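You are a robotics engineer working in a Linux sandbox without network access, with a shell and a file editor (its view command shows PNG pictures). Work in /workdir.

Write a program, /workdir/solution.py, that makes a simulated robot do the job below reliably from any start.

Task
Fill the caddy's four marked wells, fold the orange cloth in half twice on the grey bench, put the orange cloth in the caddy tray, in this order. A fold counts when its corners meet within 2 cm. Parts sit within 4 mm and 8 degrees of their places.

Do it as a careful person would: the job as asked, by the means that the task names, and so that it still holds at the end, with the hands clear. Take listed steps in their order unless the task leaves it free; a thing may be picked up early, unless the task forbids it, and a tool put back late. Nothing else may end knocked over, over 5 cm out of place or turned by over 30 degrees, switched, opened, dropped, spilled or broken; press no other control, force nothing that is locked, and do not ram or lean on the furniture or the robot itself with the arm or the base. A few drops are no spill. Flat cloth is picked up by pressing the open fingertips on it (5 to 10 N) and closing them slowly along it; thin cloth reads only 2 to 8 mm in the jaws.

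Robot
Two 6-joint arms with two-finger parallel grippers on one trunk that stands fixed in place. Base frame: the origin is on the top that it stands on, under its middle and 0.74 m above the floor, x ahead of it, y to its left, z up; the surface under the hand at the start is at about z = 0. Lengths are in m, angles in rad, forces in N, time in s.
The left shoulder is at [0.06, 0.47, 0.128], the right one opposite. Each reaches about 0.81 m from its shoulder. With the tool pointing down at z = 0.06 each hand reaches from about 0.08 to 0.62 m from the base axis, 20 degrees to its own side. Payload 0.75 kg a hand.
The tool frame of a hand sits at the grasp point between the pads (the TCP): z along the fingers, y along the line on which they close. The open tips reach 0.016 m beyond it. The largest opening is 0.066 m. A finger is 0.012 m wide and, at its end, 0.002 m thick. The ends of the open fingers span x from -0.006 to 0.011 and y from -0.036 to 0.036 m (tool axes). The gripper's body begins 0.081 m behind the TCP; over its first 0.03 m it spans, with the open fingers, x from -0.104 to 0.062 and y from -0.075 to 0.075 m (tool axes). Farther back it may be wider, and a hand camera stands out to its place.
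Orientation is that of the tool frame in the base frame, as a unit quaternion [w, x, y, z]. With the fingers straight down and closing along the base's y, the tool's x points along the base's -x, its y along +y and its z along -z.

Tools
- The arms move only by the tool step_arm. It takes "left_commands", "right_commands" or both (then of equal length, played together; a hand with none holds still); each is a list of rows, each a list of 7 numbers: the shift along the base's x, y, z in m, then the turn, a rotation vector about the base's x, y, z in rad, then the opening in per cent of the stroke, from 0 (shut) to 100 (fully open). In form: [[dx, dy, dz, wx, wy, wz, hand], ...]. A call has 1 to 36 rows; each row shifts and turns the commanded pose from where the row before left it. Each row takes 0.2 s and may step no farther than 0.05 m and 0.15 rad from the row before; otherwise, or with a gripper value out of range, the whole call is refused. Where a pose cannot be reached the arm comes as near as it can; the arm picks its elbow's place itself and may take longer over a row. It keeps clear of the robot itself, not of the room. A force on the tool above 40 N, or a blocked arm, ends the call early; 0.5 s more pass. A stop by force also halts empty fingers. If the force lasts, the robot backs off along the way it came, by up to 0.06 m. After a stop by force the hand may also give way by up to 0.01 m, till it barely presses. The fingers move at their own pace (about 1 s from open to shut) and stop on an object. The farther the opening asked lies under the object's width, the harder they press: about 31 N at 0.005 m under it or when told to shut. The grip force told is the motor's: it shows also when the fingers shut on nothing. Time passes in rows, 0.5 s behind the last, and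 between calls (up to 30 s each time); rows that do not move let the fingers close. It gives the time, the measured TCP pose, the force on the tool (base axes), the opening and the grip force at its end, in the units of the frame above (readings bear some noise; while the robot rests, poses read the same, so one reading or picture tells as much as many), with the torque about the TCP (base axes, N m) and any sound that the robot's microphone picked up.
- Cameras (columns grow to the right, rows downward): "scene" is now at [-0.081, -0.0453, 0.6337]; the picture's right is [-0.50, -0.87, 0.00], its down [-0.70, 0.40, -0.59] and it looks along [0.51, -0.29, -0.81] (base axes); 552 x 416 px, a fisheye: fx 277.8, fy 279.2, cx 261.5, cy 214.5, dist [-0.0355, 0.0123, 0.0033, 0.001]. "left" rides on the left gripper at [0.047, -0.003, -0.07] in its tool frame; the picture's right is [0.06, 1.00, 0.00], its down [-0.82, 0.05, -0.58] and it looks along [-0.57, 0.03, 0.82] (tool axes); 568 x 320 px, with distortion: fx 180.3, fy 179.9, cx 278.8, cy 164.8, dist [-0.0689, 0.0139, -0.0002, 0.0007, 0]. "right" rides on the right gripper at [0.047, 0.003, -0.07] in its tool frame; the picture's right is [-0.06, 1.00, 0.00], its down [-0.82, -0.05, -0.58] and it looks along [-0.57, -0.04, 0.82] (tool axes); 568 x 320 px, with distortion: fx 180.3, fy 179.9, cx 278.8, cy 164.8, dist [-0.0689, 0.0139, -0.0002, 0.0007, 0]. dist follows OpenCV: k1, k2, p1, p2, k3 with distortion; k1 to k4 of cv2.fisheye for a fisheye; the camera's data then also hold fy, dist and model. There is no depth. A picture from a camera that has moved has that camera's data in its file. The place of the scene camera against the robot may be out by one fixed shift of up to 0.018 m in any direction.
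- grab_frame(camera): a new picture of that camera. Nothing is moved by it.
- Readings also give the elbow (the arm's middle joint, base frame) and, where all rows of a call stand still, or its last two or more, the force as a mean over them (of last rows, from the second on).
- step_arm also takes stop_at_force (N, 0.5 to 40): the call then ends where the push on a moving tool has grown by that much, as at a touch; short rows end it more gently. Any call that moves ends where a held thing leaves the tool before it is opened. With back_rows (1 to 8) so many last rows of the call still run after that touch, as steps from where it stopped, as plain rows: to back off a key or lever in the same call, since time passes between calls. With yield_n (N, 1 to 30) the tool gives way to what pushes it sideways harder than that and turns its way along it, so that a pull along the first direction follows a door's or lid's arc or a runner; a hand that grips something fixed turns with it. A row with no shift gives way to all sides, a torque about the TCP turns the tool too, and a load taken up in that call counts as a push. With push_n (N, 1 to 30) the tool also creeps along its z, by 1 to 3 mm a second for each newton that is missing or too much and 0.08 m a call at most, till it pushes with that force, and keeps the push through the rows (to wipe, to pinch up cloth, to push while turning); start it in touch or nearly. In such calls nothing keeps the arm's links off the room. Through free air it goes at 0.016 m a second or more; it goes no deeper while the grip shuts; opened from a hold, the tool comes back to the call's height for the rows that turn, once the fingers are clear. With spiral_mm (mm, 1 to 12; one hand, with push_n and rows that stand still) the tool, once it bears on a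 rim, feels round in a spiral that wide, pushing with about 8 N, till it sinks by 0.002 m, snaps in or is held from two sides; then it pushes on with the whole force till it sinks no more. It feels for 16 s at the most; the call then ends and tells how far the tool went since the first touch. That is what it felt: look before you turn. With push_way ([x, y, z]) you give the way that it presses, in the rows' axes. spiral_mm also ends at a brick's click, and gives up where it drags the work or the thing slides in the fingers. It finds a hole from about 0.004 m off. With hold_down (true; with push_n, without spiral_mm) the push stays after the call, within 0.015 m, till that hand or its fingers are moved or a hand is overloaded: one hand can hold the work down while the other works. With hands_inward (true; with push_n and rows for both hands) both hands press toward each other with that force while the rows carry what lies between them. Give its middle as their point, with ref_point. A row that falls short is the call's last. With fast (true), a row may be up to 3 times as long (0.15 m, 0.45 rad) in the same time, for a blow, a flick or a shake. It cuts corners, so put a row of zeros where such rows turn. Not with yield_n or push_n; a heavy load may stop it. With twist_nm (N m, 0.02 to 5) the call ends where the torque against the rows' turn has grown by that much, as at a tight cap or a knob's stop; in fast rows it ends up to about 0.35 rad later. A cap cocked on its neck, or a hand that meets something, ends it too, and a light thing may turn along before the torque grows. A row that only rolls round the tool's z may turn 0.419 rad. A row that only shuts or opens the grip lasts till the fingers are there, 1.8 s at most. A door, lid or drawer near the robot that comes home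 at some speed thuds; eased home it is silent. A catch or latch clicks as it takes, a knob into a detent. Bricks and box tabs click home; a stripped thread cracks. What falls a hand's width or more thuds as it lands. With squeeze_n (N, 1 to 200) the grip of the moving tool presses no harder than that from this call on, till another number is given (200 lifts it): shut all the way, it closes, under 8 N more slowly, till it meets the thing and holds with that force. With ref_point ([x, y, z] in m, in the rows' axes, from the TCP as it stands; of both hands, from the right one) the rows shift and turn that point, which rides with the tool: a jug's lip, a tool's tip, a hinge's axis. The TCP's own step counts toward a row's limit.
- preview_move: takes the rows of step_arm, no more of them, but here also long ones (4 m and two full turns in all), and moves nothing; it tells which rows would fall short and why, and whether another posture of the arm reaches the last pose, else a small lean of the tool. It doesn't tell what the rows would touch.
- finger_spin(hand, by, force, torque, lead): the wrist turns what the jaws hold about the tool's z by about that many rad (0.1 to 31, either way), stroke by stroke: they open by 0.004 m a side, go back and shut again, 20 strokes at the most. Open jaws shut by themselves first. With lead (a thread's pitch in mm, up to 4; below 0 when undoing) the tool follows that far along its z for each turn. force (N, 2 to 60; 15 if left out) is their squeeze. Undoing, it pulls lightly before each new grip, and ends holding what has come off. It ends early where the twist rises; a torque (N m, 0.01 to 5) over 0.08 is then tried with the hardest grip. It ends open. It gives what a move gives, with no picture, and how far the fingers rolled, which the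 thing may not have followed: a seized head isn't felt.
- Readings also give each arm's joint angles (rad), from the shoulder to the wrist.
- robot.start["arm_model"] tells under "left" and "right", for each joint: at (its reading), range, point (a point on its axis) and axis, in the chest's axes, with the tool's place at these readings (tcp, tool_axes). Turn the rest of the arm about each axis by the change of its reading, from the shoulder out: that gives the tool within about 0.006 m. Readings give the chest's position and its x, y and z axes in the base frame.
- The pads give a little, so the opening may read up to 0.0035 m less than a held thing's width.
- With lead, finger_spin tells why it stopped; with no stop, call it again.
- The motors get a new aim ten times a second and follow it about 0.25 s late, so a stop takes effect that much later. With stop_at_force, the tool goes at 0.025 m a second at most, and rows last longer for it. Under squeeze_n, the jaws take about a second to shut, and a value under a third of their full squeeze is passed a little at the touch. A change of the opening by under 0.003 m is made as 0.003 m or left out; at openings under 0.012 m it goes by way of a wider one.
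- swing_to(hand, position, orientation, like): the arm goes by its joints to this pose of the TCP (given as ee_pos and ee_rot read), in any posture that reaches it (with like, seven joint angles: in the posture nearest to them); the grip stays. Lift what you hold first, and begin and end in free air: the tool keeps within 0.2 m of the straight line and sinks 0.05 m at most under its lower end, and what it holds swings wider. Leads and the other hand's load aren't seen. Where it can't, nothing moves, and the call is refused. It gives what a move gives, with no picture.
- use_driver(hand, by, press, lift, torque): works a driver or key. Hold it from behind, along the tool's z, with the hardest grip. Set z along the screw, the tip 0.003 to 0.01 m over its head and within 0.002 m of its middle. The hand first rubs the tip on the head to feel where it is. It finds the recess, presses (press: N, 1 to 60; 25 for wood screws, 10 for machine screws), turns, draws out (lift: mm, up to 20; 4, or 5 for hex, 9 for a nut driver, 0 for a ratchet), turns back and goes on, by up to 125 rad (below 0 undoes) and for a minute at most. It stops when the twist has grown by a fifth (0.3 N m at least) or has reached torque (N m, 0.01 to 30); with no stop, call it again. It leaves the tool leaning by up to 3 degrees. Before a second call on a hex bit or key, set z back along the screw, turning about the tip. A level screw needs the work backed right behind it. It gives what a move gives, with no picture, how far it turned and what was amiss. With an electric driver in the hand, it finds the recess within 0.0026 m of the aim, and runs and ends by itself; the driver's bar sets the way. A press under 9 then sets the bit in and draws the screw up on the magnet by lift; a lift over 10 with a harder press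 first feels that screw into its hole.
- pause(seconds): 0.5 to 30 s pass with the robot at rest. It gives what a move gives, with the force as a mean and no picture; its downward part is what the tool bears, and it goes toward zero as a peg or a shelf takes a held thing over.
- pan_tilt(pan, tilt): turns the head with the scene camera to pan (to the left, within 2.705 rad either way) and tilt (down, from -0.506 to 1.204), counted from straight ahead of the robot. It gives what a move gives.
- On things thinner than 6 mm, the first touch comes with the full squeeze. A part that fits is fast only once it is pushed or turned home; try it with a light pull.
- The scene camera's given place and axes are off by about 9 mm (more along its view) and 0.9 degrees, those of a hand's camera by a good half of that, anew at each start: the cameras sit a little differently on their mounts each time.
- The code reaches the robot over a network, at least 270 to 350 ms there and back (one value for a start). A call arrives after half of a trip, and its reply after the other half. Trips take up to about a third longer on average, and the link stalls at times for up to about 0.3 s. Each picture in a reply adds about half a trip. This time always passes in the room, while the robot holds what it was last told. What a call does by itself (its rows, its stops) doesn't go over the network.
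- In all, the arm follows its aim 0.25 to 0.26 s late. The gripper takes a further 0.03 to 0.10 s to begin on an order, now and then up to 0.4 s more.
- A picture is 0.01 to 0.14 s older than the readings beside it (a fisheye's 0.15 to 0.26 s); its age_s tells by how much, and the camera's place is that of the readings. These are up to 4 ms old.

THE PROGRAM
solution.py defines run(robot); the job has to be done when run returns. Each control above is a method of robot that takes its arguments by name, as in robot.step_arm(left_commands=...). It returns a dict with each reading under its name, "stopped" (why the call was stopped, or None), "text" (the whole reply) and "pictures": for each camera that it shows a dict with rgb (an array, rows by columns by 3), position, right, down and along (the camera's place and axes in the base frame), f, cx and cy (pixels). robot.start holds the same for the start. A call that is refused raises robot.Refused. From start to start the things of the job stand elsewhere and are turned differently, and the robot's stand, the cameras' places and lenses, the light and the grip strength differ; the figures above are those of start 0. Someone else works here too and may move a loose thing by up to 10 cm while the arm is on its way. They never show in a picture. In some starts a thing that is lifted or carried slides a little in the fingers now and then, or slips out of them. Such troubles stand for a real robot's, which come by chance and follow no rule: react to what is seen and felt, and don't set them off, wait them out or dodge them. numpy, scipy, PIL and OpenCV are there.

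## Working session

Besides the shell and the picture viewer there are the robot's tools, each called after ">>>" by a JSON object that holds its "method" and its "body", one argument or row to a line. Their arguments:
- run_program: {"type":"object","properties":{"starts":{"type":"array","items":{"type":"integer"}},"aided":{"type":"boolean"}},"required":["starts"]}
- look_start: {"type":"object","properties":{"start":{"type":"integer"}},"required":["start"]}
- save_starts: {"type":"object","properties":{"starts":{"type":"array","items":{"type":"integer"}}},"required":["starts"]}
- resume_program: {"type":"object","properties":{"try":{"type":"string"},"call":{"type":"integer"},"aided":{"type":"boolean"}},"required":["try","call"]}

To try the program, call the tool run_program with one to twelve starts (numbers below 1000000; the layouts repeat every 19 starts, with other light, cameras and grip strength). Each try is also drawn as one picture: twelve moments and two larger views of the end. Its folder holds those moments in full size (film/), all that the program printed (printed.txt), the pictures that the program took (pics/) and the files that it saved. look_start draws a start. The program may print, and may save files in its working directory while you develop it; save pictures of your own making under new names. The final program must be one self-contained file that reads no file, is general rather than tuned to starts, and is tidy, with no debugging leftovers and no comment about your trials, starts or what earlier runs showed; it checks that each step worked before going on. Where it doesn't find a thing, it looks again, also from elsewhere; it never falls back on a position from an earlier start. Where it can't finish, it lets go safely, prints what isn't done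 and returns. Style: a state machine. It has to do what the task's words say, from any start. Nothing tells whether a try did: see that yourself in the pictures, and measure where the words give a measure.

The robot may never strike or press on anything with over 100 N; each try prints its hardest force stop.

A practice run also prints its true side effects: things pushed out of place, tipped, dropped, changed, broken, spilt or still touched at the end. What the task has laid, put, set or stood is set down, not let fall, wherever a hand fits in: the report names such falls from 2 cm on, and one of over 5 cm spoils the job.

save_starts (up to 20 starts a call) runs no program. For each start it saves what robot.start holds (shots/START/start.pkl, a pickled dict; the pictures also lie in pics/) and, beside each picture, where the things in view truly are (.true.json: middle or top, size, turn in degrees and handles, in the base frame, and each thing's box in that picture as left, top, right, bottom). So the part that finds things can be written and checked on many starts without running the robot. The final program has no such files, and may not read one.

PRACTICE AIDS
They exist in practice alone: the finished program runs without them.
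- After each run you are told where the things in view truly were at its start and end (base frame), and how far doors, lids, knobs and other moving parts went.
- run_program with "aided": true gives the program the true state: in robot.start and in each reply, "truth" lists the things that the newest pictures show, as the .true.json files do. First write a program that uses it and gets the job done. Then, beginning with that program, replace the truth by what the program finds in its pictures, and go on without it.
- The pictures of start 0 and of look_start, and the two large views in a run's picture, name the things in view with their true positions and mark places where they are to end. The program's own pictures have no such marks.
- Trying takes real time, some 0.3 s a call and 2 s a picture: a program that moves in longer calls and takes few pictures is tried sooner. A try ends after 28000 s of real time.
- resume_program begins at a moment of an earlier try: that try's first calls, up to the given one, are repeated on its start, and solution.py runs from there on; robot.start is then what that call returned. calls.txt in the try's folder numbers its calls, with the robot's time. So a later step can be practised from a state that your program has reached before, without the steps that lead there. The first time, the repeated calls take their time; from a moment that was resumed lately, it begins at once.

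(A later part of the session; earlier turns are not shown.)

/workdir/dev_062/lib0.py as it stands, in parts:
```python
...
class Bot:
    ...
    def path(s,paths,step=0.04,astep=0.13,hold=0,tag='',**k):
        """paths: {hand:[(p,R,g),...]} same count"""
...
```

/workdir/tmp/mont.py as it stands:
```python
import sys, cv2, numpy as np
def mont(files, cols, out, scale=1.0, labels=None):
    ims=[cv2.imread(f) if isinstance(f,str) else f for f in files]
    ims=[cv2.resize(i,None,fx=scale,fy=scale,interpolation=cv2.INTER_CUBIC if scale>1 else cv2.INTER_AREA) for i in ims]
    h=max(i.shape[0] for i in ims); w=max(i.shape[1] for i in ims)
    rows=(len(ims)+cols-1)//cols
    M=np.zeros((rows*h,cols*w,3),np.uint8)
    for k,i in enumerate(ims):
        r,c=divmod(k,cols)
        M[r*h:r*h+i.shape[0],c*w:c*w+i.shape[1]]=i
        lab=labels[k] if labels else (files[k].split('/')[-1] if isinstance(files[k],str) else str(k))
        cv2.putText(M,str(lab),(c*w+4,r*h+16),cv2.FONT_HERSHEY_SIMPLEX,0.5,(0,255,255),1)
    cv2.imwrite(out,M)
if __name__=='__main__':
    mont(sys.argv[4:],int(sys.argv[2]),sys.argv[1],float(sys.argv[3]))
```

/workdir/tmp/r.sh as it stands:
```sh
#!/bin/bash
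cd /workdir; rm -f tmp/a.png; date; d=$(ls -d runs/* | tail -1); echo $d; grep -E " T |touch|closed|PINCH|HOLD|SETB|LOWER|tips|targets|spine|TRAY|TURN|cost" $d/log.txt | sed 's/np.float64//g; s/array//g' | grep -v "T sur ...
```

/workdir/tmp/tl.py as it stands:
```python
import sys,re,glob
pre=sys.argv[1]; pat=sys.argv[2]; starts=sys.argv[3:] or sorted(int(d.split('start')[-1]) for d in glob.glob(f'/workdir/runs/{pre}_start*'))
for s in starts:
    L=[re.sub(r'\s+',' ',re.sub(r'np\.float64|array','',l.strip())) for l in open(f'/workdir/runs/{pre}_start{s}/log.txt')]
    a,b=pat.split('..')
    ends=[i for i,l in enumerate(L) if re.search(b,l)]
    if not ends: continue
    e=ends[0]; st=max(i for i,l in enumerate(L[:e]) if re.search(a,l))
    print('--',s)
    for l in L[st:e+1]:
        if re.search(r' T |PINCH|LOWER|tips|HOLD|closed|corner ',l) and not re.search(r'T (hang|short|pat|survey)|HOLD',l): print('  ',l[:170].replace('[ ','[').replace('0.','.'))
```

```bash
cd /workdir; python tmp/tl.py 064 "STATE lift_strip..T FOLD2" 0 2 3 6 8 9 13 | grep -v -E "closed|corner|T peeled|T up" | awk '/T down/{d=$0;next} /tips/{t=$0;next} /T opened/{print d; print t} {print}' | sed 's/Flip(origin=//; s/along=.*inset=//; s/\(\.[0-9]\{3\}\)[0-9]*/\1/g'
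```

```text
-- 0
   #192 T before .49 .016 [212 188 2] [203 184 1] [477 197 4] [475 190 4] meet [7, 9]
   #197 T pinched .45 .026 [214 188 2] [205 184 1] [474 174 8] [457 170 22] meet [9, 22]
   #197 PINCH ([.452, .155 , . ]), (.042)) .026
   #201 LOWER .602 [.193 .184 . ] (0, ([3, 1, 2]))
   #205 LOWER .449 [.198 .185 . ] (0, ([-3, 0, 2]))
   #208 T down .24 .042 [197 185 2] [188 182 1] [218 171 35] [212 161 35] meet [9, 11, 41, 43, 46, 46]
   #208 tips [.228 .143 .018] [.227 .144 .018 ]
   #210 T opened .24 .039 [197 186 2] [188 182 1] [216 165 38] [212 153 35] meet [9, 13, 45, 49, 49, 50]
   #211 T wiped .24 .039 [198 187 1] [188 182 1] [198 170 24] [186 157 14] meet [11, 20, 27, 28, 28, 34]
   #222 T FOLD2 .25 .039 [201 188 1] [189 182 1] [196 172 13] [181 161 12] meet [13, 17, 18, 20, 25, 35]
-- 2
   #205 T before .46 .018 [173 216 1] [174 210 1] [449 227 6] [445 201 3] meet [6, 26]
   #210 T pinched .43 .028 [180 218 1] [181 211 1] [431 213 12] [432 201 13] meet [7, 12]
   #210 PINCH ([.425, .181, . ]), (.043)) .025
   #214 LOWER .921 [.163 .201 . ] (1, ([5, 7, 1]))
   #217 LOWER .832 [.145 .198 . ] (1, ([6, 6, 1]))
   #221 T down .24 .039 [140 207 1] [152 205 1] [164 197 28] [171 187 28] meet [12, 12, 30, 37, 37, 45]
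   #221 tips [.175 .156 .017] [.176 .156 .018 ]
   #223 T opened .24 .039 [142 207 1] [153 206 1] [166 195 36] [174 182 36] meet [11, 15, 38, 44, 47, 53]
   #224 T wiped .25 .037 [142 206 1] [153 206 1] [147 195 29] [146 170 22] meet [11, 25, 30, 30, 41, 42]
   #233 T FOLD2 .25 .036 [142 208 1] [153 207 1] [144 199 13] [146 167 21] meet [11, 15, 16, 33, 45, 45]
-- 3
   #328 T before .47 .019 [449 242 9] [450 232 11] [187 194 3] [182 201 7] meet [9, 10]
   #333 T pinched .43 .035 [444 220 7] [427 202 35] [196 199 3] [189 205 7] meet [10, 37]
   #333 PINCH ([.425 , .196, . ]), (.042)) .024
   #337 LOWER .811 [.172 .196 . ] (2, ([4, -4, 3]))
   #340 LOWER .742 [.172 .198 . ] (2, ([4, -6, 3]))
   #345 T down .23 .046 [198 193 35] [174 163 34] [176 193 3] [170 198 7] meet [8, 38, 38, 39, 43, 44]
   #345 tips [.205 .160 .018] [.205 .160 .018 ]
   #347 T opened .23 .045 [195 188 44] [173 165 30] [176 194 3] [170 198 7] meet [8, 34, 39, 40, 45, 45]
   #348 T wiped .23 .039 [164 189 22] [154 165 1] [176 193 3] [170 198 7] meet [8, 18, 22, 33, 35, 37]
   #357 T FOLD2 .24 .04 [163 189 9] [154 162 1] [177 194 3] [171 199 7] meet [8, 12, 16, 29, 39, 41]
-- 6
   #219 T before .49 .02 [201 187 12] [190 181 1] [463 210 6] [453 208 7] meet [10, 16]
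   #224 T pinched .46 .03 [212 190 12] [202 185 1] [466 191 1] [459 199 10] meet [13, 15]
   #224 PINCH ([.443, .164, . ]), (.043)) .025
   #228 LOWER .506 [.207 .182 . ] (1, ([-5, 3, 1]))
   #230 LOWER .465 [.206 .179 . ] (1, ([-4, 5, 1]))
   #234 T down .25 .056 [215 191 14] [201 185 1] [253 177 29] [231 183 39] meet [20, 24, 30, 43, 48, 59]
   #234 tips [.238 .139 .018] [.238 .139 .018 ]
   #236 T opened .25 .042 [214 191 14] [201 185 1] [225 183 38] [211 186 33] meet [15, 19, 19, 27, 33, 44]
   #237 T wiped .26 .035 [209 192 12] [201 185 1] [209 180 28] [206 185 30] meet [6, 15, 19, 20, 28, 29]
   #247 T FOLD2 .25 .031 [198 197 7] [197 192 1] [202 188 20] [199 194 21] meet [6, 7, 14, 16, 20, 20]
-- 8
   #215 T before .48 .023 [193 212 1] [187 198 1] [462 202 4] [451 197 15] meet [15, 16]
   #220 T pinched .44 .031 [209 218 1] [199 204 1] [448 188 11] [445 184 31] meet [17, 20]
   #220 PINCH ([.438, .161, . ]), (.041)) .024
   #224 LOWER .103 [.197 .197 . ] (1, ([-2, 6, 1]))
   #228 LOWER .084 [.197 .201 . ] (1, ([-3, 2, 1]))
   #232 T down .24 .047 [201 217 1] [195 203 1] [222 192 26] [205 187 40] meet [15, 22, 38, 41, 43, 49]
   #232 tips [.226 .158 .018] [.225 .159 .018 ]
   #234 T opened .25 .042 [201 218 1] [195 203 1] [218 190 36] [200 184 38] meet [16, 19, 41, 43, 47, 50]
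   #235 T wiped .26 .028 [202 219 1] [195 203 1] [193 194 21] [179 196 9] meet [17, 18, 19, 22, 33, 33]
   #245 T FOLD2 .27 .028 [203 222 1] [195 202 1] [191 196 11] [178 197 7] meet [12, 13, 18, 21, 30, 35]
-- 9
   #197 T before .52 .016 [180 213 8] [188 211 1] [463 213 6] [448 237 7] meet [10, 28]
   #202 T pinched .47 .032 [188 216 8] [196 214 1] [421 204 9] [422 225 32] meet [10, 31]
   #202 PINCH ([.422, .195, . ]), (.042)) .026
   #206 LOWER .292 [.203 .213 . ] (1, ([-7, 1, 1]))
   #210 LOWER .281 [.202 .213 . ] (1, ([-7, 1, 1]))
   #213 T down .24 .046 [188 217 10] [196 214 1] [224 188 21] [205 205 37] meet [12, 30, 34, 38, 43, 47]
   #213 tips [.235 .173 .018] [.234 .173 .018 ]
   #215 T opened .24 .046 [188 217 10] [196 214 1] [233 199 29] [203 211 38] meet [12, 32, 33, 37, 48, 52]
   #216 T wiped .25 .044 [187 217 8] [196 214 1] [194 186 21] [174 198 9] meet [11, 23, 26, 28, 34, 34]
   #225 T FOLD2 .25 .044 [186 222 6] [195 217 1] [193 196 15] [179 211 9] meet [11, 13, 18, 21, 25, 28]
-- 13
   #228 T before .49 .018 [188 211 4] [181 208 1] [456 232 4] [433 224 16] meet [8, 27]
   #233 T pinched .46 .024 [190 211 4] [183 208 1] [451 212 10] [427 224 18] meet [8, 28]
   #233 PINCH ([.434, .191 , . ]), (.041)) .024
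   #237 LOWER .711 [.187 .218 . ] (0, ([1, -8, 1]))
   #239 LOWER .522 [.188 .217 . ] (0, ([0, -5, 1]))
   #243 T down .26 .034 [190 222 2] [182 208 1] [207 198 30] [198 208 21] meet [16, 16, 24, 25, 39, 40]
   #243 tips [.219 .176 .018] [.218 .177 .018 ]
   #245 T opened .26 .035 [189 222 1] [182 208 1] [206 202 30] [198 212 18] meet [15, 17, 21, 23, 38, 39]
   #246 T wiped .26 .034 [190 222 1] [182 208 1] [197 202 19] [189 211 10] meet [11, 14, 15, 16, 24, 27]
   #255 T FOLD2 .26 .034 [191 225 1] [183 208 1] [197 205 13] [186 212 5] meet [6, 14, 15, 18, 18, 24]
```

```bash
cd /workdir; python tmp/tl.py 064 "STATE take_square..T END" 0 1 2 6 9 13 | sed 's/\(\.[0-9]\{3\}\)[0-9]*/\1/g'; for s in 0 1 2 6 9 13; do grep -h -E "TRAY|HOLD right" runs/064_start$s/log.txt | tail -2| cut -c1-80; done
```

```text
-- 0
   #237 T before .25 .035 [271 8 1] [261 0 1] [270 -9 14] [257 -21 12] meet [12, 17, 18, 21, 24, 34]
   #241 closed right [-4.9 25.9 -3.8] .004
   #242 T pinched .23 .039 [266 12 1] [255 1 1] [266 -1 16] [252 -14 14] meet [15, 18, 19, 19, 20, 32]
   #244 T carry .2 .071 [296 -84 6] [285 -93 1] [298 -103 15] [283 -116 17] meet [15, 19, 21, 21, 28, 36]
   #245 T carry .22 .069 [307 -162 6] [303 -162 1] [309 -186 30] [297 -195 33] meet [6, 15, 33, 38, 43, 46]
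   #246 T carry .23 .052 [322 -234 9] [318 -230 5] [324 -262 15] [311 -273 16] meet [6, 17, 28, 34, 41, 44]
   #247 T carry .23 .048 [322 -237 9] [317 -234 5] [326 -266 15] [313 -277 16] meet [7, 17, 29, 34, 41, 44]
   #250 T STOWED .25 .041 [322 -237 9] [317 -234 5] [325 -265 15] [313 -277 16] meet [7, 17, 28, 33, 41, 44]
   #252 T END .25 .041 [322 -237 9] [317 -234 5] [325 -265 15] [313 -277 16] meet [7, 17, 28, 33, 41, 44]
-- 1
   #375 T before .25 .035 [249 92 4] [244 108 1] [267 108 21] [253 100 11] meet [11, 15, 17, 18, 29, 30]
   #379 closed right [-5.7 31.4 -3.2] .004
   #380 T pinched .22 .039 [257 105 4] [251 118 1] [275 119 20] [261 110 10] meet [8, 14, 15, 19, 27, 30]
   #382 T carry .21 .066 [253 6 4] [247 19 1] [269 15 20] [256 7 8] meet [5, 14, 16, 19, 24, 29]
   #383 T carry .22 .071 [255 -75 5] [250 -61 1] [270 -63 18] [255 -75 14] meet [9, 15, 19, 19, 23, 26]
   #384 T carry .22 .052 [251 -148 10] [247 -132 5] [267 -144 25] [254 -151 18] meet [9, 16, 17, 22, 24, 30]
   #385 T carry .23 .044 [251 -150 10] [247 -135 5] [267 -147 25] [254 -154 19] meet [10, 15, 16, 22, 24, 30]
   #388 T STOWED .25 .039 [251 -150 10] [247 -135 5] [267 -146 25] [254 -153 18] meet [9, 16, 16, 22, 23, 30]
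   #390 T END .25 .039 [251 -150 10] [247 -135 5] [267 -146 25] [254 -153 18] meet [9, 16, 16, 22, 23, 30]
-- 2
   #248 T before .24 .038 [243 83 1] [254 81 1] [244 77 21] [239 43 21] meet [11, 20, 22, 34, 44, 45]
   #251 closed right [-4.9 31.1 -5.8] .007
   #252 T pinched .25 .05 [248 95 1] [259 93 1] [248 92 19] [241 56 20] meet [11, 18, 21, 36, 43, 45]
   #254 T carry .26 .074 [268 59 1] [274 47 1] [245 -7 17] [236 -36 26] meet [13, 31, 63]
   #255 T carry .28 .078 [295 -5 1] [297 -18 1] [249 -94 40] [241 -117 47] meet [13, 25]
   #256 T carry .29 .065 [313 -85 2] [305 -94 17] [255 -175 20] [248 -206 31] meet [19, 33]
   #257 T carry .29 .05 [313 -85 3] [306 -95 18] [254 -177 20] [248 -208 30] meet [19, 33]
   #260 T STOWED .3 .052 [313 -85 3] [306 -95 18] [254 -177 20] [248 -208 30] meet [19, 33]
   #262 T END .3 .052 [313 -85 3] [306 -95 18] [254 -177 20] [248 -208 30] meet [19, 33]
-- 6
   #262 T before .26 .031 [234 102 7] [234 97 1] [239 94 20] [236 100 21] meet [6, 7, 14, 16, 19, 20]
   #266 closed right [-6. 28.5 -3.4] .004
   #267 T pinched .22 .042 [225 93 8] [226 87 1] [232 87 17] [228 91 22] meet [7, 9, 12, 14, 17, 21]
   #269 T carry .21 .071 [240 3 6] [241 -4 1] [246 -5 15] [242 2 20] meet [8, 9, 13, 14, 14, 19]
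   #270 T carry .21 .075 [251 -80 4] [253 -88 1] [254 -83 35] [251 -75 22] meet [8, 15, 18, 24, 31, 34]
   #271 T carry .22 .055 [258 -149 10] [261 -150 5] [258 -162 18] [259 -156 25] meet [5, 9, 15, 16, 17, 20]
   #272 T carry .23 .046 [259 -151 10] [262 -152 5] [259 -165 17] [259 -159 25] meet [5, 10, 15, 17, 17, 21]
   #275 T STOWED .25 .037 [259 -151 10] [262 -152 5] [259 -165 19] [260 -159 25] meet [5, 8, 16, 17, 19, 21]
   #277 T END .25 .037 [259 -151 10] [262 -152 5] [259 -165 19] [260 -159 25] meet [5, 8, 16, 17, 19, 21]
-- 9
   #240 T before .25 .036 [227 123 6] [237 119 1] [231 95 16] [222 113 10] meet [11, 11, 18, 21, 28, 30]
   #245 closed right [-3.9 25.9 -8.9] .008
   #246 T pinched .21 .044 [220 123 6] [230 119 1] [224 92 16] [214 111 11] meet [11, 14, 20, 22, 31, 32]
   #248 T carry .2 .064 [245 45 5] [254 39 1] [242 11 15] [237 32 9] meet [11, 15, 20, 22, 33, 35]
   #249 T carry .21 .071 [257 -31 6] [266 -36 1] [252 -73 37] [246 -52 14] meet [11, 25, 28, 31, 52, 53]
   #250 T carry .22 .053 [260 -104 10] [271 -102 5] [253 -154 21] [250 -128 14] meet [12, 26, 27, 34, 51, 57]
   #251 T carry .22 .044 [260 -106 10] [271 -105 5] [252 -158 22] [249 -132 14] meet [12, 27, 28, 35, 53, 58]
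   #254 T STOWED .24 .037 [260 -106 10] [271 -105 5] [252 -158 22] [249 -132 14] meet [12, 27, 28, 35, 53, 58]
   #256 T END .24 .037 [260 -106 10] [271 -105 5] [252 -158 22] [249 -132 14] meet [12, 27, 28, 35, 53, 58]
-- 13
   #270 T before .26 .029 [168 91 1] [164 74 1] [178 73 14] [165 77 6] meet [5, 15, 15, 17, 19, 24]
   #274 closed right [-5.5 27.7 -4.8] .008
   #275 T pinched .23 .036 [168 98 1] [163 77 1] [178 81 13] [164 82 6] meet [7, 15, 17, 19, 21, 23]
   #277 T carry .22 .067 [199 9 1] [192 -11 1] [208 -12 11] [194 -7 4] meet [5, 16, 17, 18, 21, 24]
   #278 T carry .21 .065 [220 -85 5] [215 -85 1] [226 -101 31] [215 -96 23] meet [6, 14, 21, 24, 31, 35]
   #279 T carry .22 .047 [233 -152 7] [228 -150 5] [240 -177 16] [228 -170 9] meet [5, 15, 18, 20, 27, 31]
   #280 T carry .22 .042 [232 -153 7] [228 -151 5] [240 -178 16] [227 -172 10] meet [4, 15, 19, 21, 27, 31]
   #283 T STOWED .25 .04 [232 -153 7] [228 -151 5] [239 -178 15] [228 -171 9] meet [4, 14, 18, 20, 27, 30]
   #285 T END .25 .04 [232 -153 7] [228 -151 5] [239 -178 15] [228 -171 9] meet [4, 14, 18, 20, 27, 30]
#252 TRAY 10 1.0 0.28 [ 0.0141 -0.005   0.    ] {'name': 'caddy tray', 'top': [0
#261 TRAY 3 0.94 0.28 [ 0.0099 -0.0055  0.    ] {'name': 'caddy tray', 'top': [0
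#381 HOLD right 0.0022 23.8 (0, array([-57,  97,  -9]))
#390 TRAY 0 0.94 0.26 [ 0.0055 -0.0071  0.    ] {'name': 'caddy tray', 'top': [0
#278 TRAY 40 0.79 0.31 [-0.0054  0.028   0.    ] {'name': 'caddy tray', 'top': [
#286 TRAY 36 0.79 0.33 [-0.0058  0.023   0.    ] {'name': 'caddy tray', 'top': [
#268 HOLD right 0.0038 7.8 (2, array([-79,  78,   4]))
#277 TRAY 1 0.93 0.27 [ 0.016  -0.0187  0.    ] {'name': 'caddy tray', 'top': [0
#271 TRAY 7 0.74 0.27 [ 0.0264 -0.002   0.    ] {'name': 'caddy tray', 'top': [0
#278 TRAY 9 0.75 0.27 [ 0.0264 -0.0016  0.    ] {'name': 'caddy tray', 'top': [0
#276 HOLD right 0.0027 22.8 (2, array([-71,  77,  -1]))
#285 TRAY 0 1.0 0.26 [ 0.0033 -0.0025  0.    ] {'name': 'caddy tray', 'top': [0.
```

```bash
cd /workdir; cat tmp/after.py; python tmp/tl.py 064 "STATE lift_strip..T FOLD2" 0 2 3 6 8 9 13 | grep -E "closed|corner |^--"; python tmp/after.py 064 "STATE lift_strip" 7 hw 7 0.55 0 2 3 6 8 9 13
```

```text
# after.py PREFIX regex offsets letters cols scale starts...: debug pictures near the first log line matching
import sys,re,glob,os
sys.path.insert(0,'/workdir/tmp')
from mont import mont
pre,rx,count,letters,cols,scale=sys.argv[1:7]; fs=[];lb=[]
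for s in sys.argv[7:]:
    r=f'/workdir/runs/{pre}_start{s}'; m=re.search(rf'^#(\d+) .*{rx}',open(r+'/log.txt').read(),re.M)
    if not m: continue
    f=sorted((x for x in glob.glob(f'{r}/[{letters}]0*.jpg') if int(x[-8:-4])>=int(m[1])),key=lambda x:x[-8:-4])[:int(count)]
    fs+=f; lb+=[f'{s}:{x[-9:-4]}' for x in f]
mont(fs,int(cols),'/workdir/tmp/a.png',float(scale),lb)
-- 0
   #192 corner left .69 .71 [.4778 .1981 . ] off [-9. -. .] vis -.8 used -.8 true (2, ([-1, -1, 4]))
   #197 closed left [-2.2 -21.8 .6] .0028
-- 2
   #205 corner left .89 .87 [.4493 .2263 . ] off [-13. -11. .] vis 2.1 used 2.0 true (2, ([0, 1, 6]))
   #210 closed left [-3.7 -2.5 -.2] .0028
-- 3
   #328 corner left .4 .42 [.443 .2419 . ] off [-15. 2. .] vis -1.9 used -1.4 true (0, ([6, 0, 9]))
   #333 closed left [-2.2 -19.6 -1.2] .0069
-- 6
   #219 corner left .92 .92 [.465 .2099 . ] off [-1. 3. .] vis 2.2 used 2.0 true (2, ([-2, 0, 6]))
   #224 closed left [-3.1 -2.4 -.9] .0032
-- 8
   #215 corner left .81 .92 [.4634 .2029 . ] off [-5. 2. .] vis .6 used .5 true (2, ([-1, -1, 4]))
   #220 closed left [-1.6 -2.1 . ] .0049
-- 9
   #197 corner left .2 .19 [.4449 .2398 . ] off [-6. -9. .] vis 1.0 used .8 true (3, ([3, -3, 7]))
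   #202 closed left [-2.3 -21.3 .2] .003
-- 13
   #228 corner left .9 .95 [.4568 .2339 . ] off [2. 4. .] vis -.9 used -.9 true (2, ([-1, -2, 4]))
   #233 closed left [-1.5 -19.8 -.8] .0074
```

View /workdir/tmp/a.png

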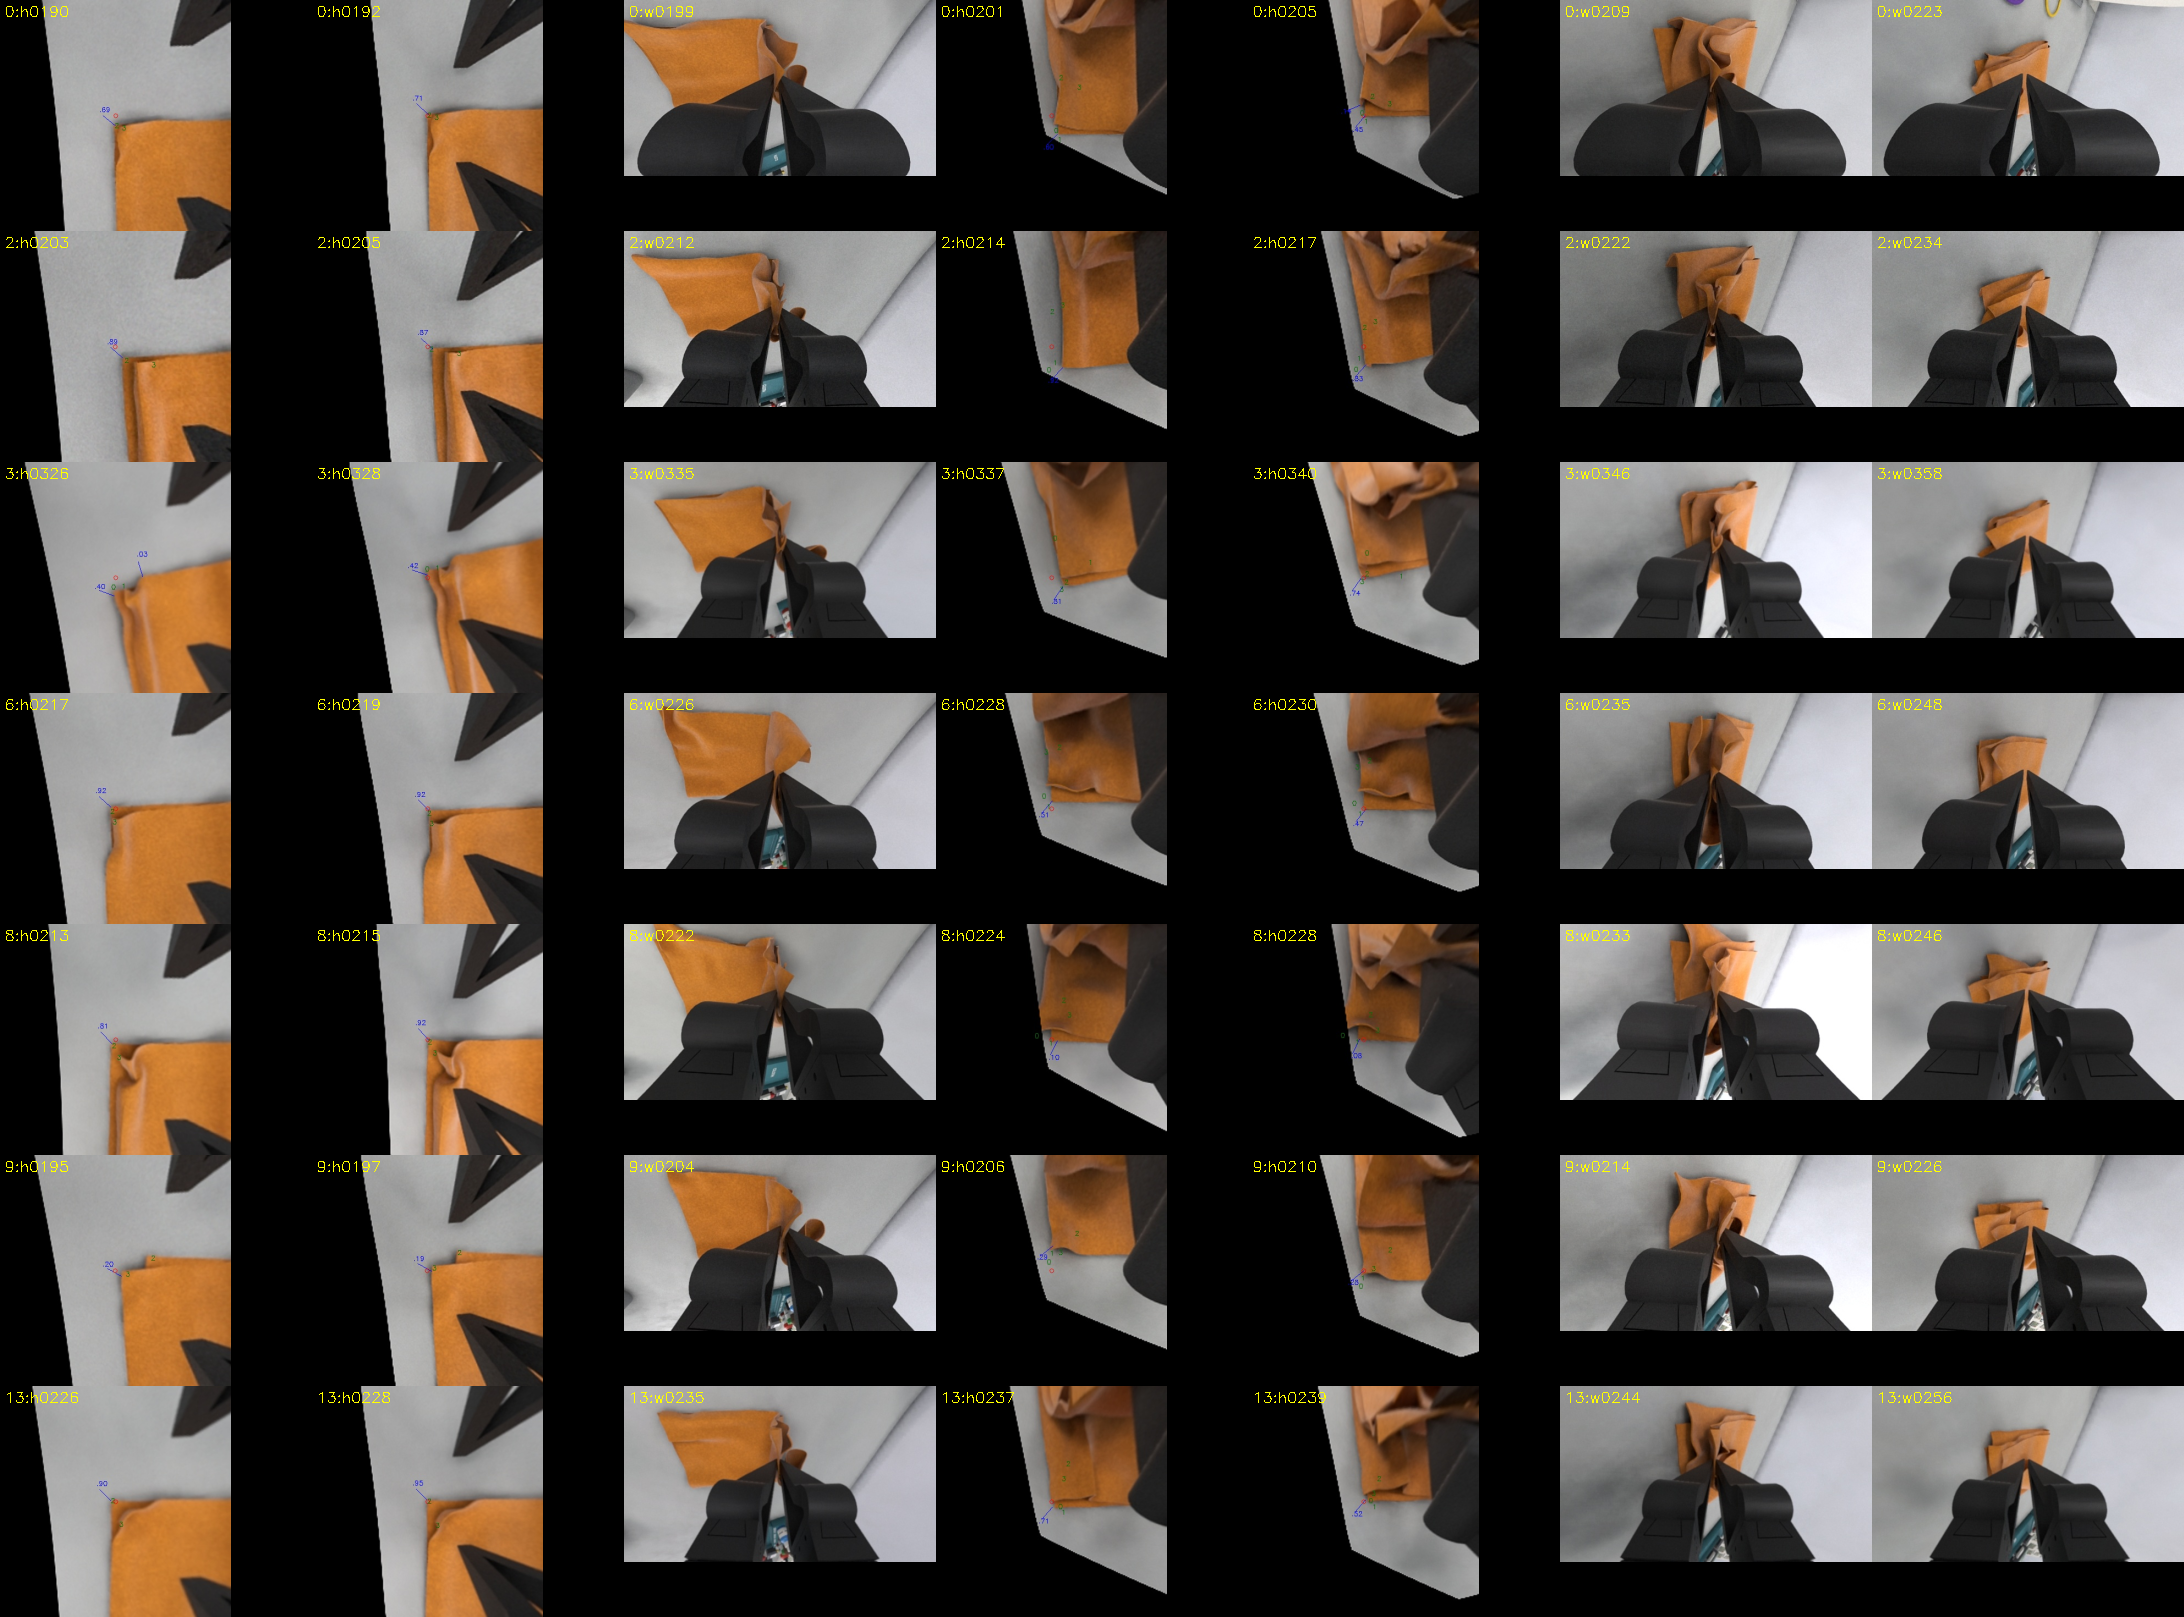

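```bash
cd /workdir; python - <<'EOF'
import sys; sys.path.insert(0,'tmp')
from mont import mont
import glob
fs=[];lb=[]
for s,ns in ((0,(199,209,223)),(6,(226,235,248)),(3,(335,346,358)),(9,(204,214,226))):
    r=f'runs/064_start{s}'
    for n in ns: fs.append(f'{r}/w{n:04d}.jpg'); lb.append(f'{s}:{n}')
    f=sorted(x for x in glob.glob(r+'/s0*.jpg') if int(x[-8:-4])>ns[-1])
    fs.append(f[0] if f else fs[-1]); lb.append('after')
import cv2,numpy as np
rows=[]
for i in range(0,len(fs),4):
    row=[]
    for f in fs[i:i+4]:
        im=cv2.imread(f)
        if im.shape[1]>500: im=cv2.resize(im[0:200,130:430],None,fx=2,fy=2,interpolation=cv2.INTER_CUBIC)
        else: im=cv2.resize(im[120:360,80:320],(400,400),interpolation=cv2.INTER_CUBIC)
        row.append(im)
    r=np.hstack(row); rows.append(np.pad(r,((0,0),(0,2400-r.shape[1]),(0,0))))
cv2.imwrite('tmp/a.png',np.vstack(rows)[:,:2200])
EOF
```

```text
(no output)
```

View /workdir/tmp/a.png

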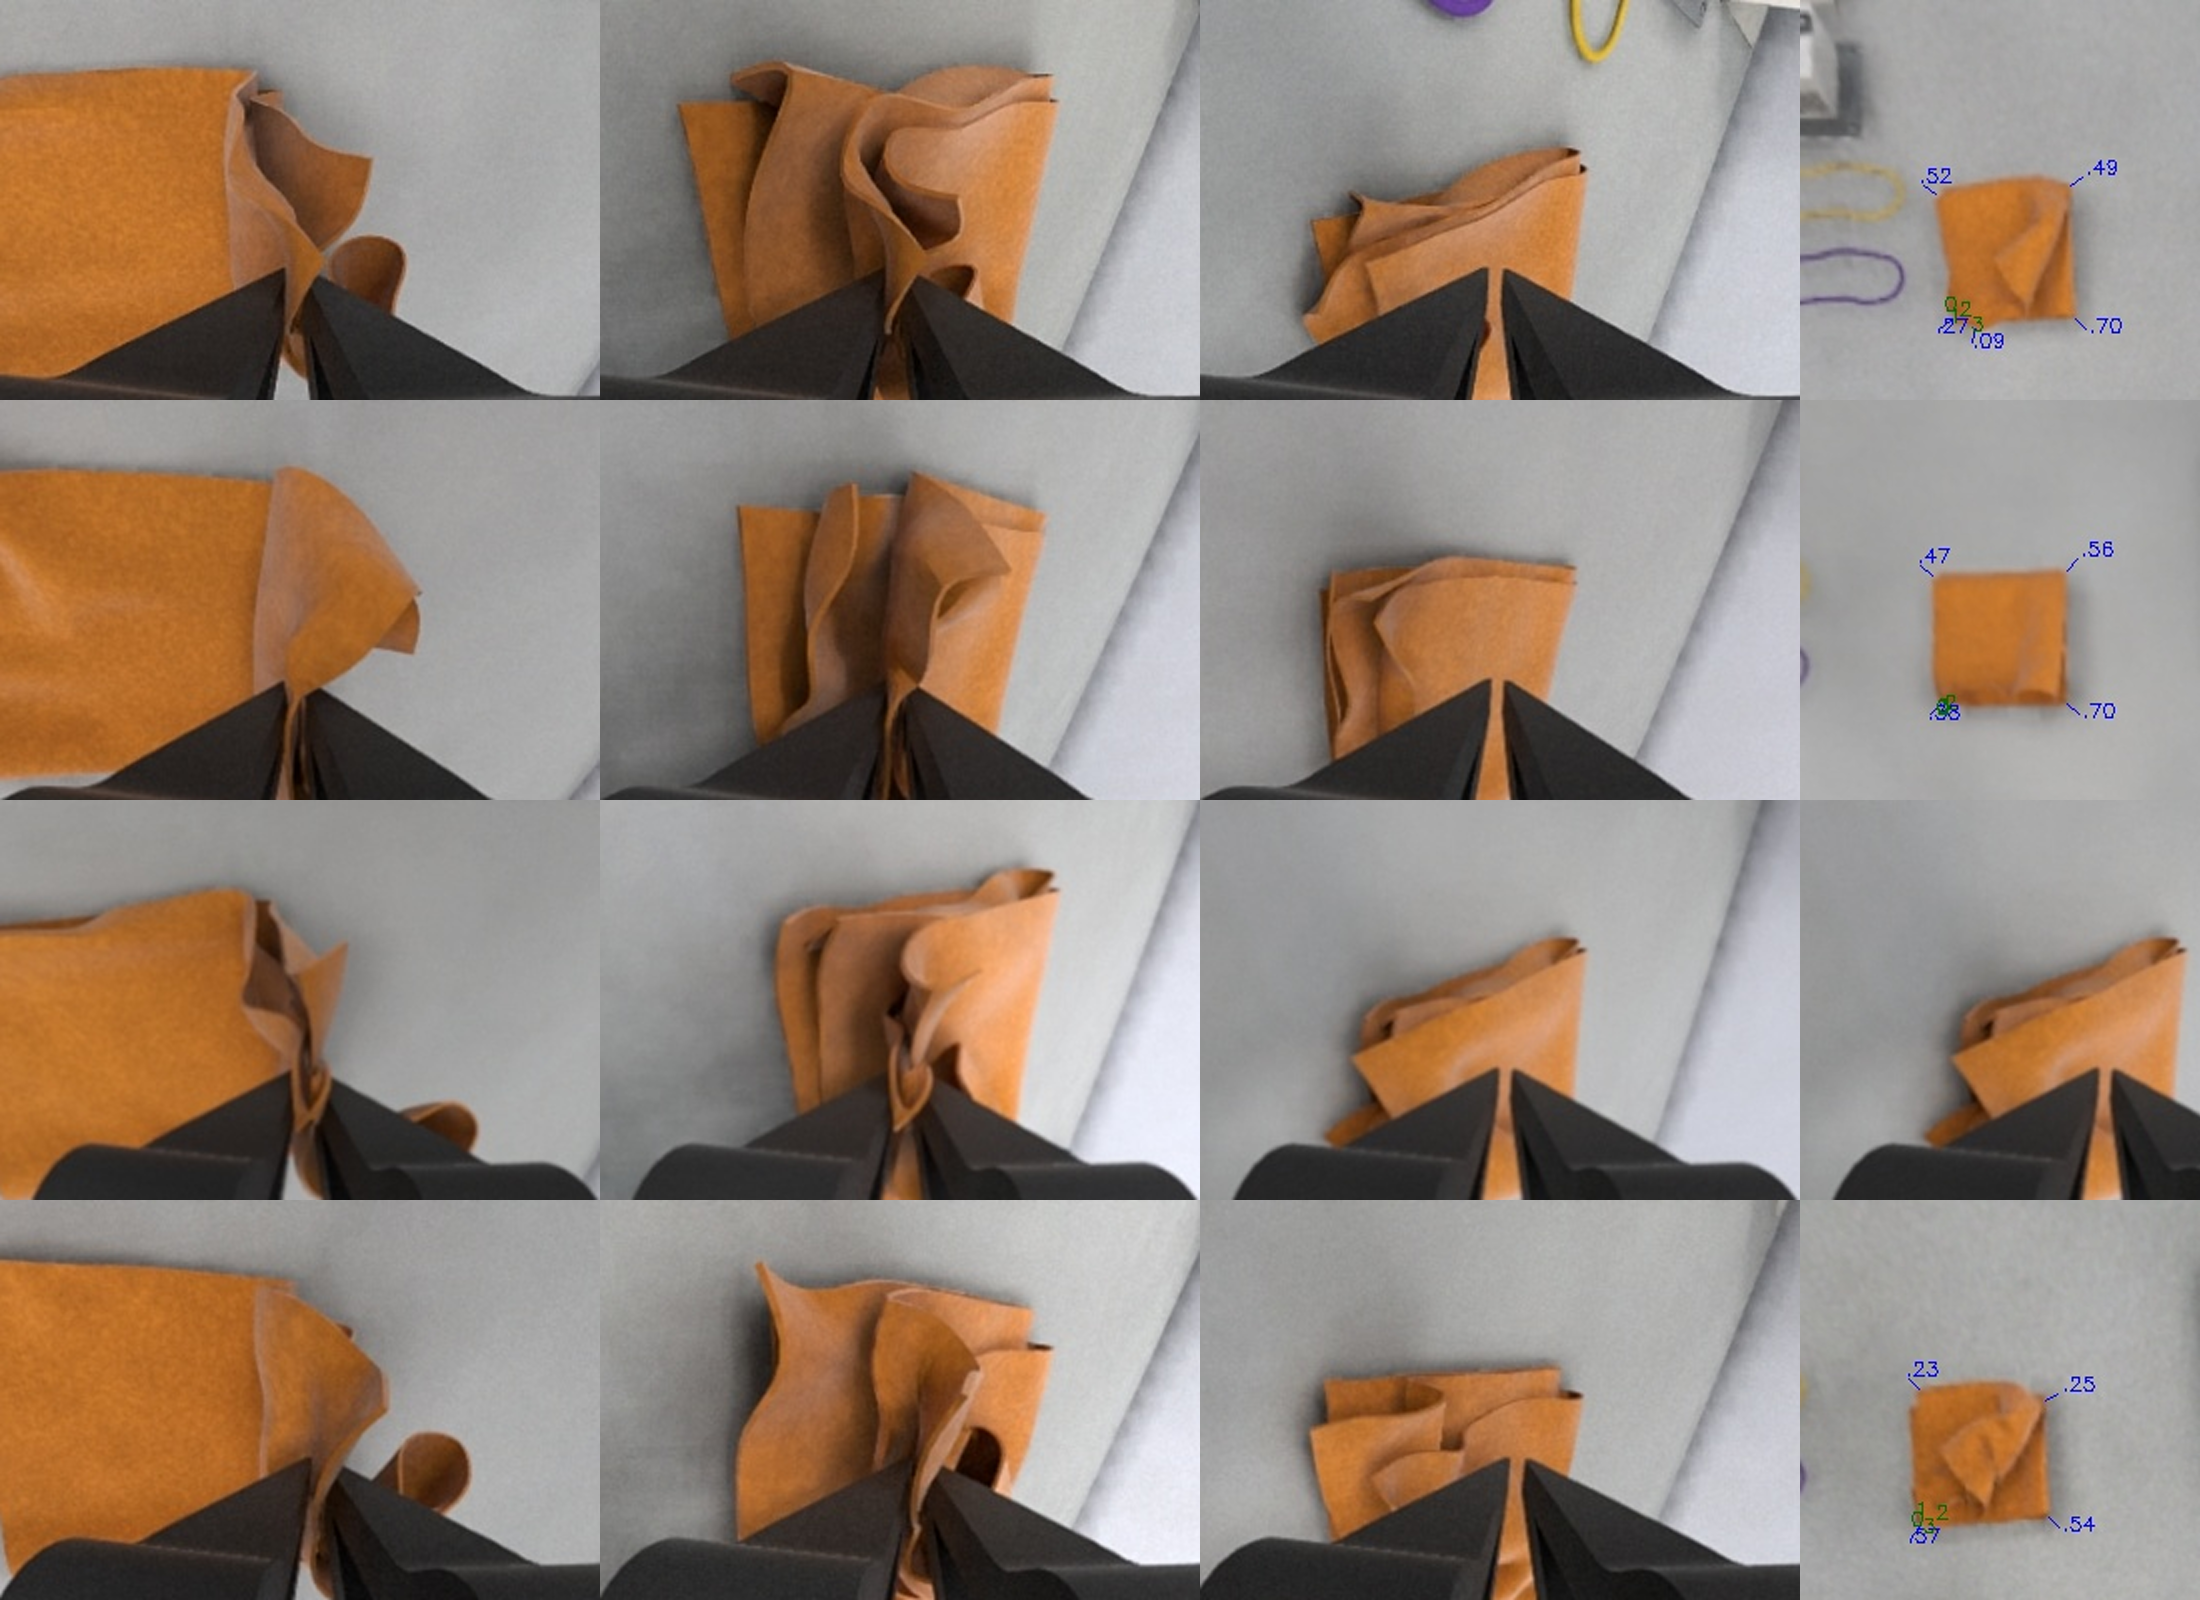

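```bash
cd /workdir; for s in 0 1 2 3 5 6 8; do echo "-- $s"; grep -E "STATE|T |PINCH|LOWER|tips" runs/039_start$s/log.txt | sed 's/np.float64//g; s/array//g; s/  */ /g; s/\[ /[/g' | awk '/STATE lift_strip/{n=0; delete b} {b[n++]=$0} /T FOLD2/{for(i=0;i<n;i++) if (b[i]!~/STATE/) print b[i]; exit}' | tail -12 | sed 's/\(\.[0-9]\{3\}\)[0-9]*/\1/g; s/0\././g' | cut -c1-150; done; grep -n "def lift_strip" -A45 dev_039/p9_fold.py
```

```text
-- 0
#185 T survey .52 .017 [237 45 5] [235 63 1] [509 75 3] [499 49 4] meet [18, 27]
#185 FLIPCOST .462 [.236 -.003 . ] [.998 .049 . ]
#191 T before .52 .017 [237 45 5] [235 63 1] [509 75 3] [499 49 4] meet [18, 27]
#198 T peeled .45 .032 [260 36 4] [285 61 15] [503 65 3] [492 39 4] meet [28, 37]
#198 PINCH 94 {'left': (.025), 'right': (.026)}
#200 T short .25 .069 [440 42 69] [459 65 39] [503 65 3] [492 40 4] meet [27, 42, 54, 56]
#202 LOWER 138 [((.88), (2, ([1, -2, 3]))), ((.5), (3, ([-20, 110, 4])))]
#203 T down .24 .049 [454 21 49] [470 48 18] [503 65 3] [498 38 3] meet [27, 33, 40, 44, 65]
#203 tips [([.469, .04 , .020]), ([.476, -.049, .020])] [.001, .003]
#204 T opened .24 .035 [454 27 35] [465 49 23] [503 65 3] [498 39 3] meet [26, 27, 39, 45, 55, 69]
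#205 T wiped .28 .026 [533 44 5] [510 55 21] [503 65 4] [498 44 3] meet [20, 21, 24, 30, 35, 36]
#208 T FOLD2 .28 .028 [533 44 5] [504 54 23] [503 65 4] [498 44 3] meet [21, 21, 23, 35, 35, 36]
-- 1
#231 T survey .46 .029 [487 120 5] [489 96 4] [236 111 1] [217 103 4] meet [20, 24]
#231 FLIPCOST .458 [.231 .054 . ] [.999 .022 . ]
#237 T before .46 .029 [487 120 5] [489 96 4] [236 111 1] [217 103 4] meet [20, 24]
#243 T peeled .39 .05 [501 127 3] [498 108 4] [286 115 31] [276 114 11] meet [19, 22]
#243 PINCH 69 {'left': (.027), 'right': (.030)}
#245 T short .21 .074 [501 127 3] [498 108 4] [460 116 55] [452 114 33] meet [19, 23, 54, 58, 64, 67]
#247 LOWER 127 [((.9), (0, ([1, -1, 3]))), ((.51), (1, ([-5, 108, 4])))]
#248 T down .21 .054 [502 128 2] [499 120 4] [470 118 36] [459 116 18] meet [8, 21, 42, 43, 47, 47]
#248 tips [([.466, .101 , .022 ]), ([.467, .029, .021])] [.003, .008]
#249 T opened .21 .057 [502 128 1] [499 120 3] [464 119 45] [455 118 22] meet [8, 24, 47, 52, 54, 58]
#250 T wiped .21 .052 [513 132 1] [511 125 3] [509 120 41] [494 121 19] meet [7, 23, 26, 28, 38, 41]
#253 T FOLD2 .27 .028 [513 131 1] [510 128 3] [555 144 16] [547 129 5] meet [4, 20, 34, 37, 46, 49]
-- 2
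#199 T survey .51 .019 [234 101 4] [234 112 1] [510 128 4] [499 117 3] meet [11, 15]
#199 FLIPCOST .464 [.235 .043 . ] [.996 .086 . ]
#205 T before .51 .019 [234 101 4] [234 112 1] [510 128 4] [499 117 3] meet [11, 15]
#211 T peeled .45 .04 [250 89 23] [285 115 28] [503 136 5] [493 125 3] meet [15, 43]
#211 PINCH 81 {'left': (.024), 'right': (.028)}
#213 T short .25 .062 [496 99 51] [464 123 51] [508 135 5] [498 124 3] meet [15, 39, 54, 58, 59, 64]
#215 LOWER 118 [((.93), (2, ([8, 0, 5]))), ((.51), (0, ([-26, 81, 51])))]
#216 T down .24 .042 [513 104 31] [476 119 31] [508 135 5] [498 124 3] meet [15, 35, 37, 39, 40, 44]
#216 tips [([.472, .104, .021]), ([.483, .027, .021 ])] [.001, .002]
#217 T opened .25 .04 [518 111 19] [476 123 30] [508 135 5] [498 124 4] meet [14, 28, 29, 34, 42, 45]
#218 T wiped .25 .035 [518 117 14] [481 124 29] [508 135 5] [499 124 3] meet [14, 22, 23, 31, 37, 40]
#221 T FOLD2 .25 .035 [518 117 14] [481 125 29] [508 135 5] [499 124 3] meet [14, 22, 23, 31, 37, 40]
-- 3
#244 T survey .51 .016 [492 141 1] [485 138 7] [222 119 3] [217 132 1] meet [9, 14]
#244 FLIPCOST .428 [.215 .064 . ] [1. .002 . ]
#250 T before .51 .016 [492 141 1] [485 138 7] [222 119 3] [217 132 1] meet [9, 14]
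#256 T peeled .44 .041 [491 152 1] [485 149 7] [262 126 35] [257 128 22] meet [9, 14]
#256 PINCH 73 {'left': (.026), 'right': (.030)}
#258 T short .26 .054 [491 152 1] [485 149 7] [449 122 47] [444 124 35] meet [9, 13, 55, 60, 64, 69]
#260 LOWER 144 [((.96), (0, ([5, 0, 1]))), ((.61), (2, ([-63, 111, 48])))]
#263 T down .26 .033 [492 152 1] [488 149 3] [453 138 26] [446 138 14] meet [5, 13, 43, 44, 48, 49]
#263 tips [([.458, .121 , .019 ]), ([.472, .045, .017])] [.004, .009]
#264 T opened .26 .031 [491 150 1] [486 147 3] [447 142 28] [445 144 20] meet [6, 8, 44, 46, 50, 52]
#265 T wiped .26 .021 [510 160 1] [506 157 3] [498 158 18] [484 151 17] meet [5, 15, 17, 20, 26, 31]
#268 T FOLD2 .26 .022 [510 160 1] [506 157 3] [506 158 19] [489 156 22] meet [5, 16, 17, 18, 25, 29]
-- 5
#251 T survey .51 .015 [219 130 5] [214 136 1] [489 143 7] [484 139 7] meet [6, 8]
#251 FLIPCOST .421 [.212 .067 . ] [.998 .051 . ]
#257 T before .51 .015 [219 130 5] [214 136 1] [489 143 7] [484 139 7] meet [6, 8]
#263 T peeled .45 .046 [261 127 46] [261 123 26] [494 152 7] [489 147 7] meet [7, 20]
#263 PINCH 76 {'left': (.025), 'right': (.027)}
#265 T short .27 .068 [441 132 67] [442 127 47] [494 152 7] [489 147 7] meet [7, 20, 64]
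#267 LOWER 140 [((.78), (3, ([2, -4, 7]))), ((.58), (3, ([-23, 134, 7])))]
#268 T down .25 .045 [460 131 44] [461 125 23] [495 152 7] [491 147 6] meet [6, 21, 40, 46, 51, 55]
#268 tips [([.458, .120, .020]), ([.472, .043, .022 ])] [.002, .005]
#269 T opened .25 .045 [467 131 45] [456 127 27] [495 152 7] [492 147 6] meet [5, 21, 46, 49, 50, 51]
#270 T wiped .25 .035 [512 140 35] [502 136 24] [504 161 7] [502 156 6] meet [5, 15, 26, 30, 34, 35]
#273 T FOLD2 .27 .023 [524 153 4] [510 143 18] [504 161 6] [502 156 6] meet [5, 19, 21, 22, 22, 22]
-- 6
#206 T survey .51 .015 [192 135 8] [191 145 1] [466 164 2] [459 155 3] meet [11, 12]
#206 FLIPCOST .393 [.196 .079 . ] [.997 .066 . ]
#212 T before .51 .015 [192 135 8] [191 145 1] [466 164 2] [459 155 3] meet [11, 12]
#218 T peeled .45 .049 [240 140 49] [238 144 27] [469 154 2] [461 146 3] meet [11, 22]
#218 PINCH 85 {'left': (.026), 'right': (.028)}
#220 T short .26 .068 [417 148 67] [415 151 44] [469 155 2] [461 146 3] meet [12, 23, 61, 68]
#222 LOWER 135 [((.9), (2, ([1, 4, 2]))), ((.64), (3, ([-13, 130, 3])))]
#223 T down .25 .05 [438 134 46] [436 136 23] [468 155 2] [461 147 3] meet [10, 23, 33, 42, 50, 57]
#223 tips [([.435, .122, .020]), ([.437, .042, .020])] [.002, .003]
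#224 T opened .25 .05 [446 129 50] [437 137 27] [469 155 2] [461 147 3] meet [11, 25, 35, 44, 52, 59]
#225 T wiped .27 .031 [485 150 15] [457 147 18] [469 163 1] [464 154 3] meet [10, 17, 24, 24, 26, 28]
#228 T FOLD2 .27 .026 [487 149 13] [458 147 17] [469 163 1] [465 155 3] meet [9, 17, 24, 25, 25, 29]
-- 8
#229 T survey .49 .016 [230 109 3] [224 115 1] [497 128 6] [495 114 3] meet [8, 14]
#229 FLIPCOST .445 [.226 .051 . ] [.999 .030 . ]
#235 T before .49 .016 [230 109 3] [224 115 1] [497 128 6] [495 114 3] meet [8, 14]
#241 T peeled .43 .048 [275 118 38] [274 114 21] [499 126 6] [496 112 3] meet [14, 17]
#241 PINCH 77 {'left': (.026), 'right': (.030)}
#243 T short .24 .067 [451 118 56] [449 114 39] [499 126 6] [496 112 3] meet [14, 17, 59, 61, 69, 69]
#245 LOWER 144 [((.25), (2, ([3, 0, 6]))), ((.69), (3, ([-2, 130, 3])))]
#246 T down .24 .046 [463 118 36] [461 114 19] [499 126 4] [496 111 3] meet [15, 17, 38, 42, 47, 48]
#246 tips [([.462 , .100, .020]), ([.463, .018, .021 ])] [.003, .003]
#247 T opened .24 .049 [456 118 41] [456 112 18] [499 126 4] [496 112 3] meet [14, 23, 42, 47, 55, 57]
#248 T wiped .24 .042 [505 111 39] [501 114 20] [515 128 4] [514 114 2] meet [14, 19, 22, 25, 38, 40]
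#251 T FOLD2 .26 .033 [532 119 22] [506 110 30] [516 128 4] [514 114 2] meet [14, 25, 27, 28, 29, 33]
```

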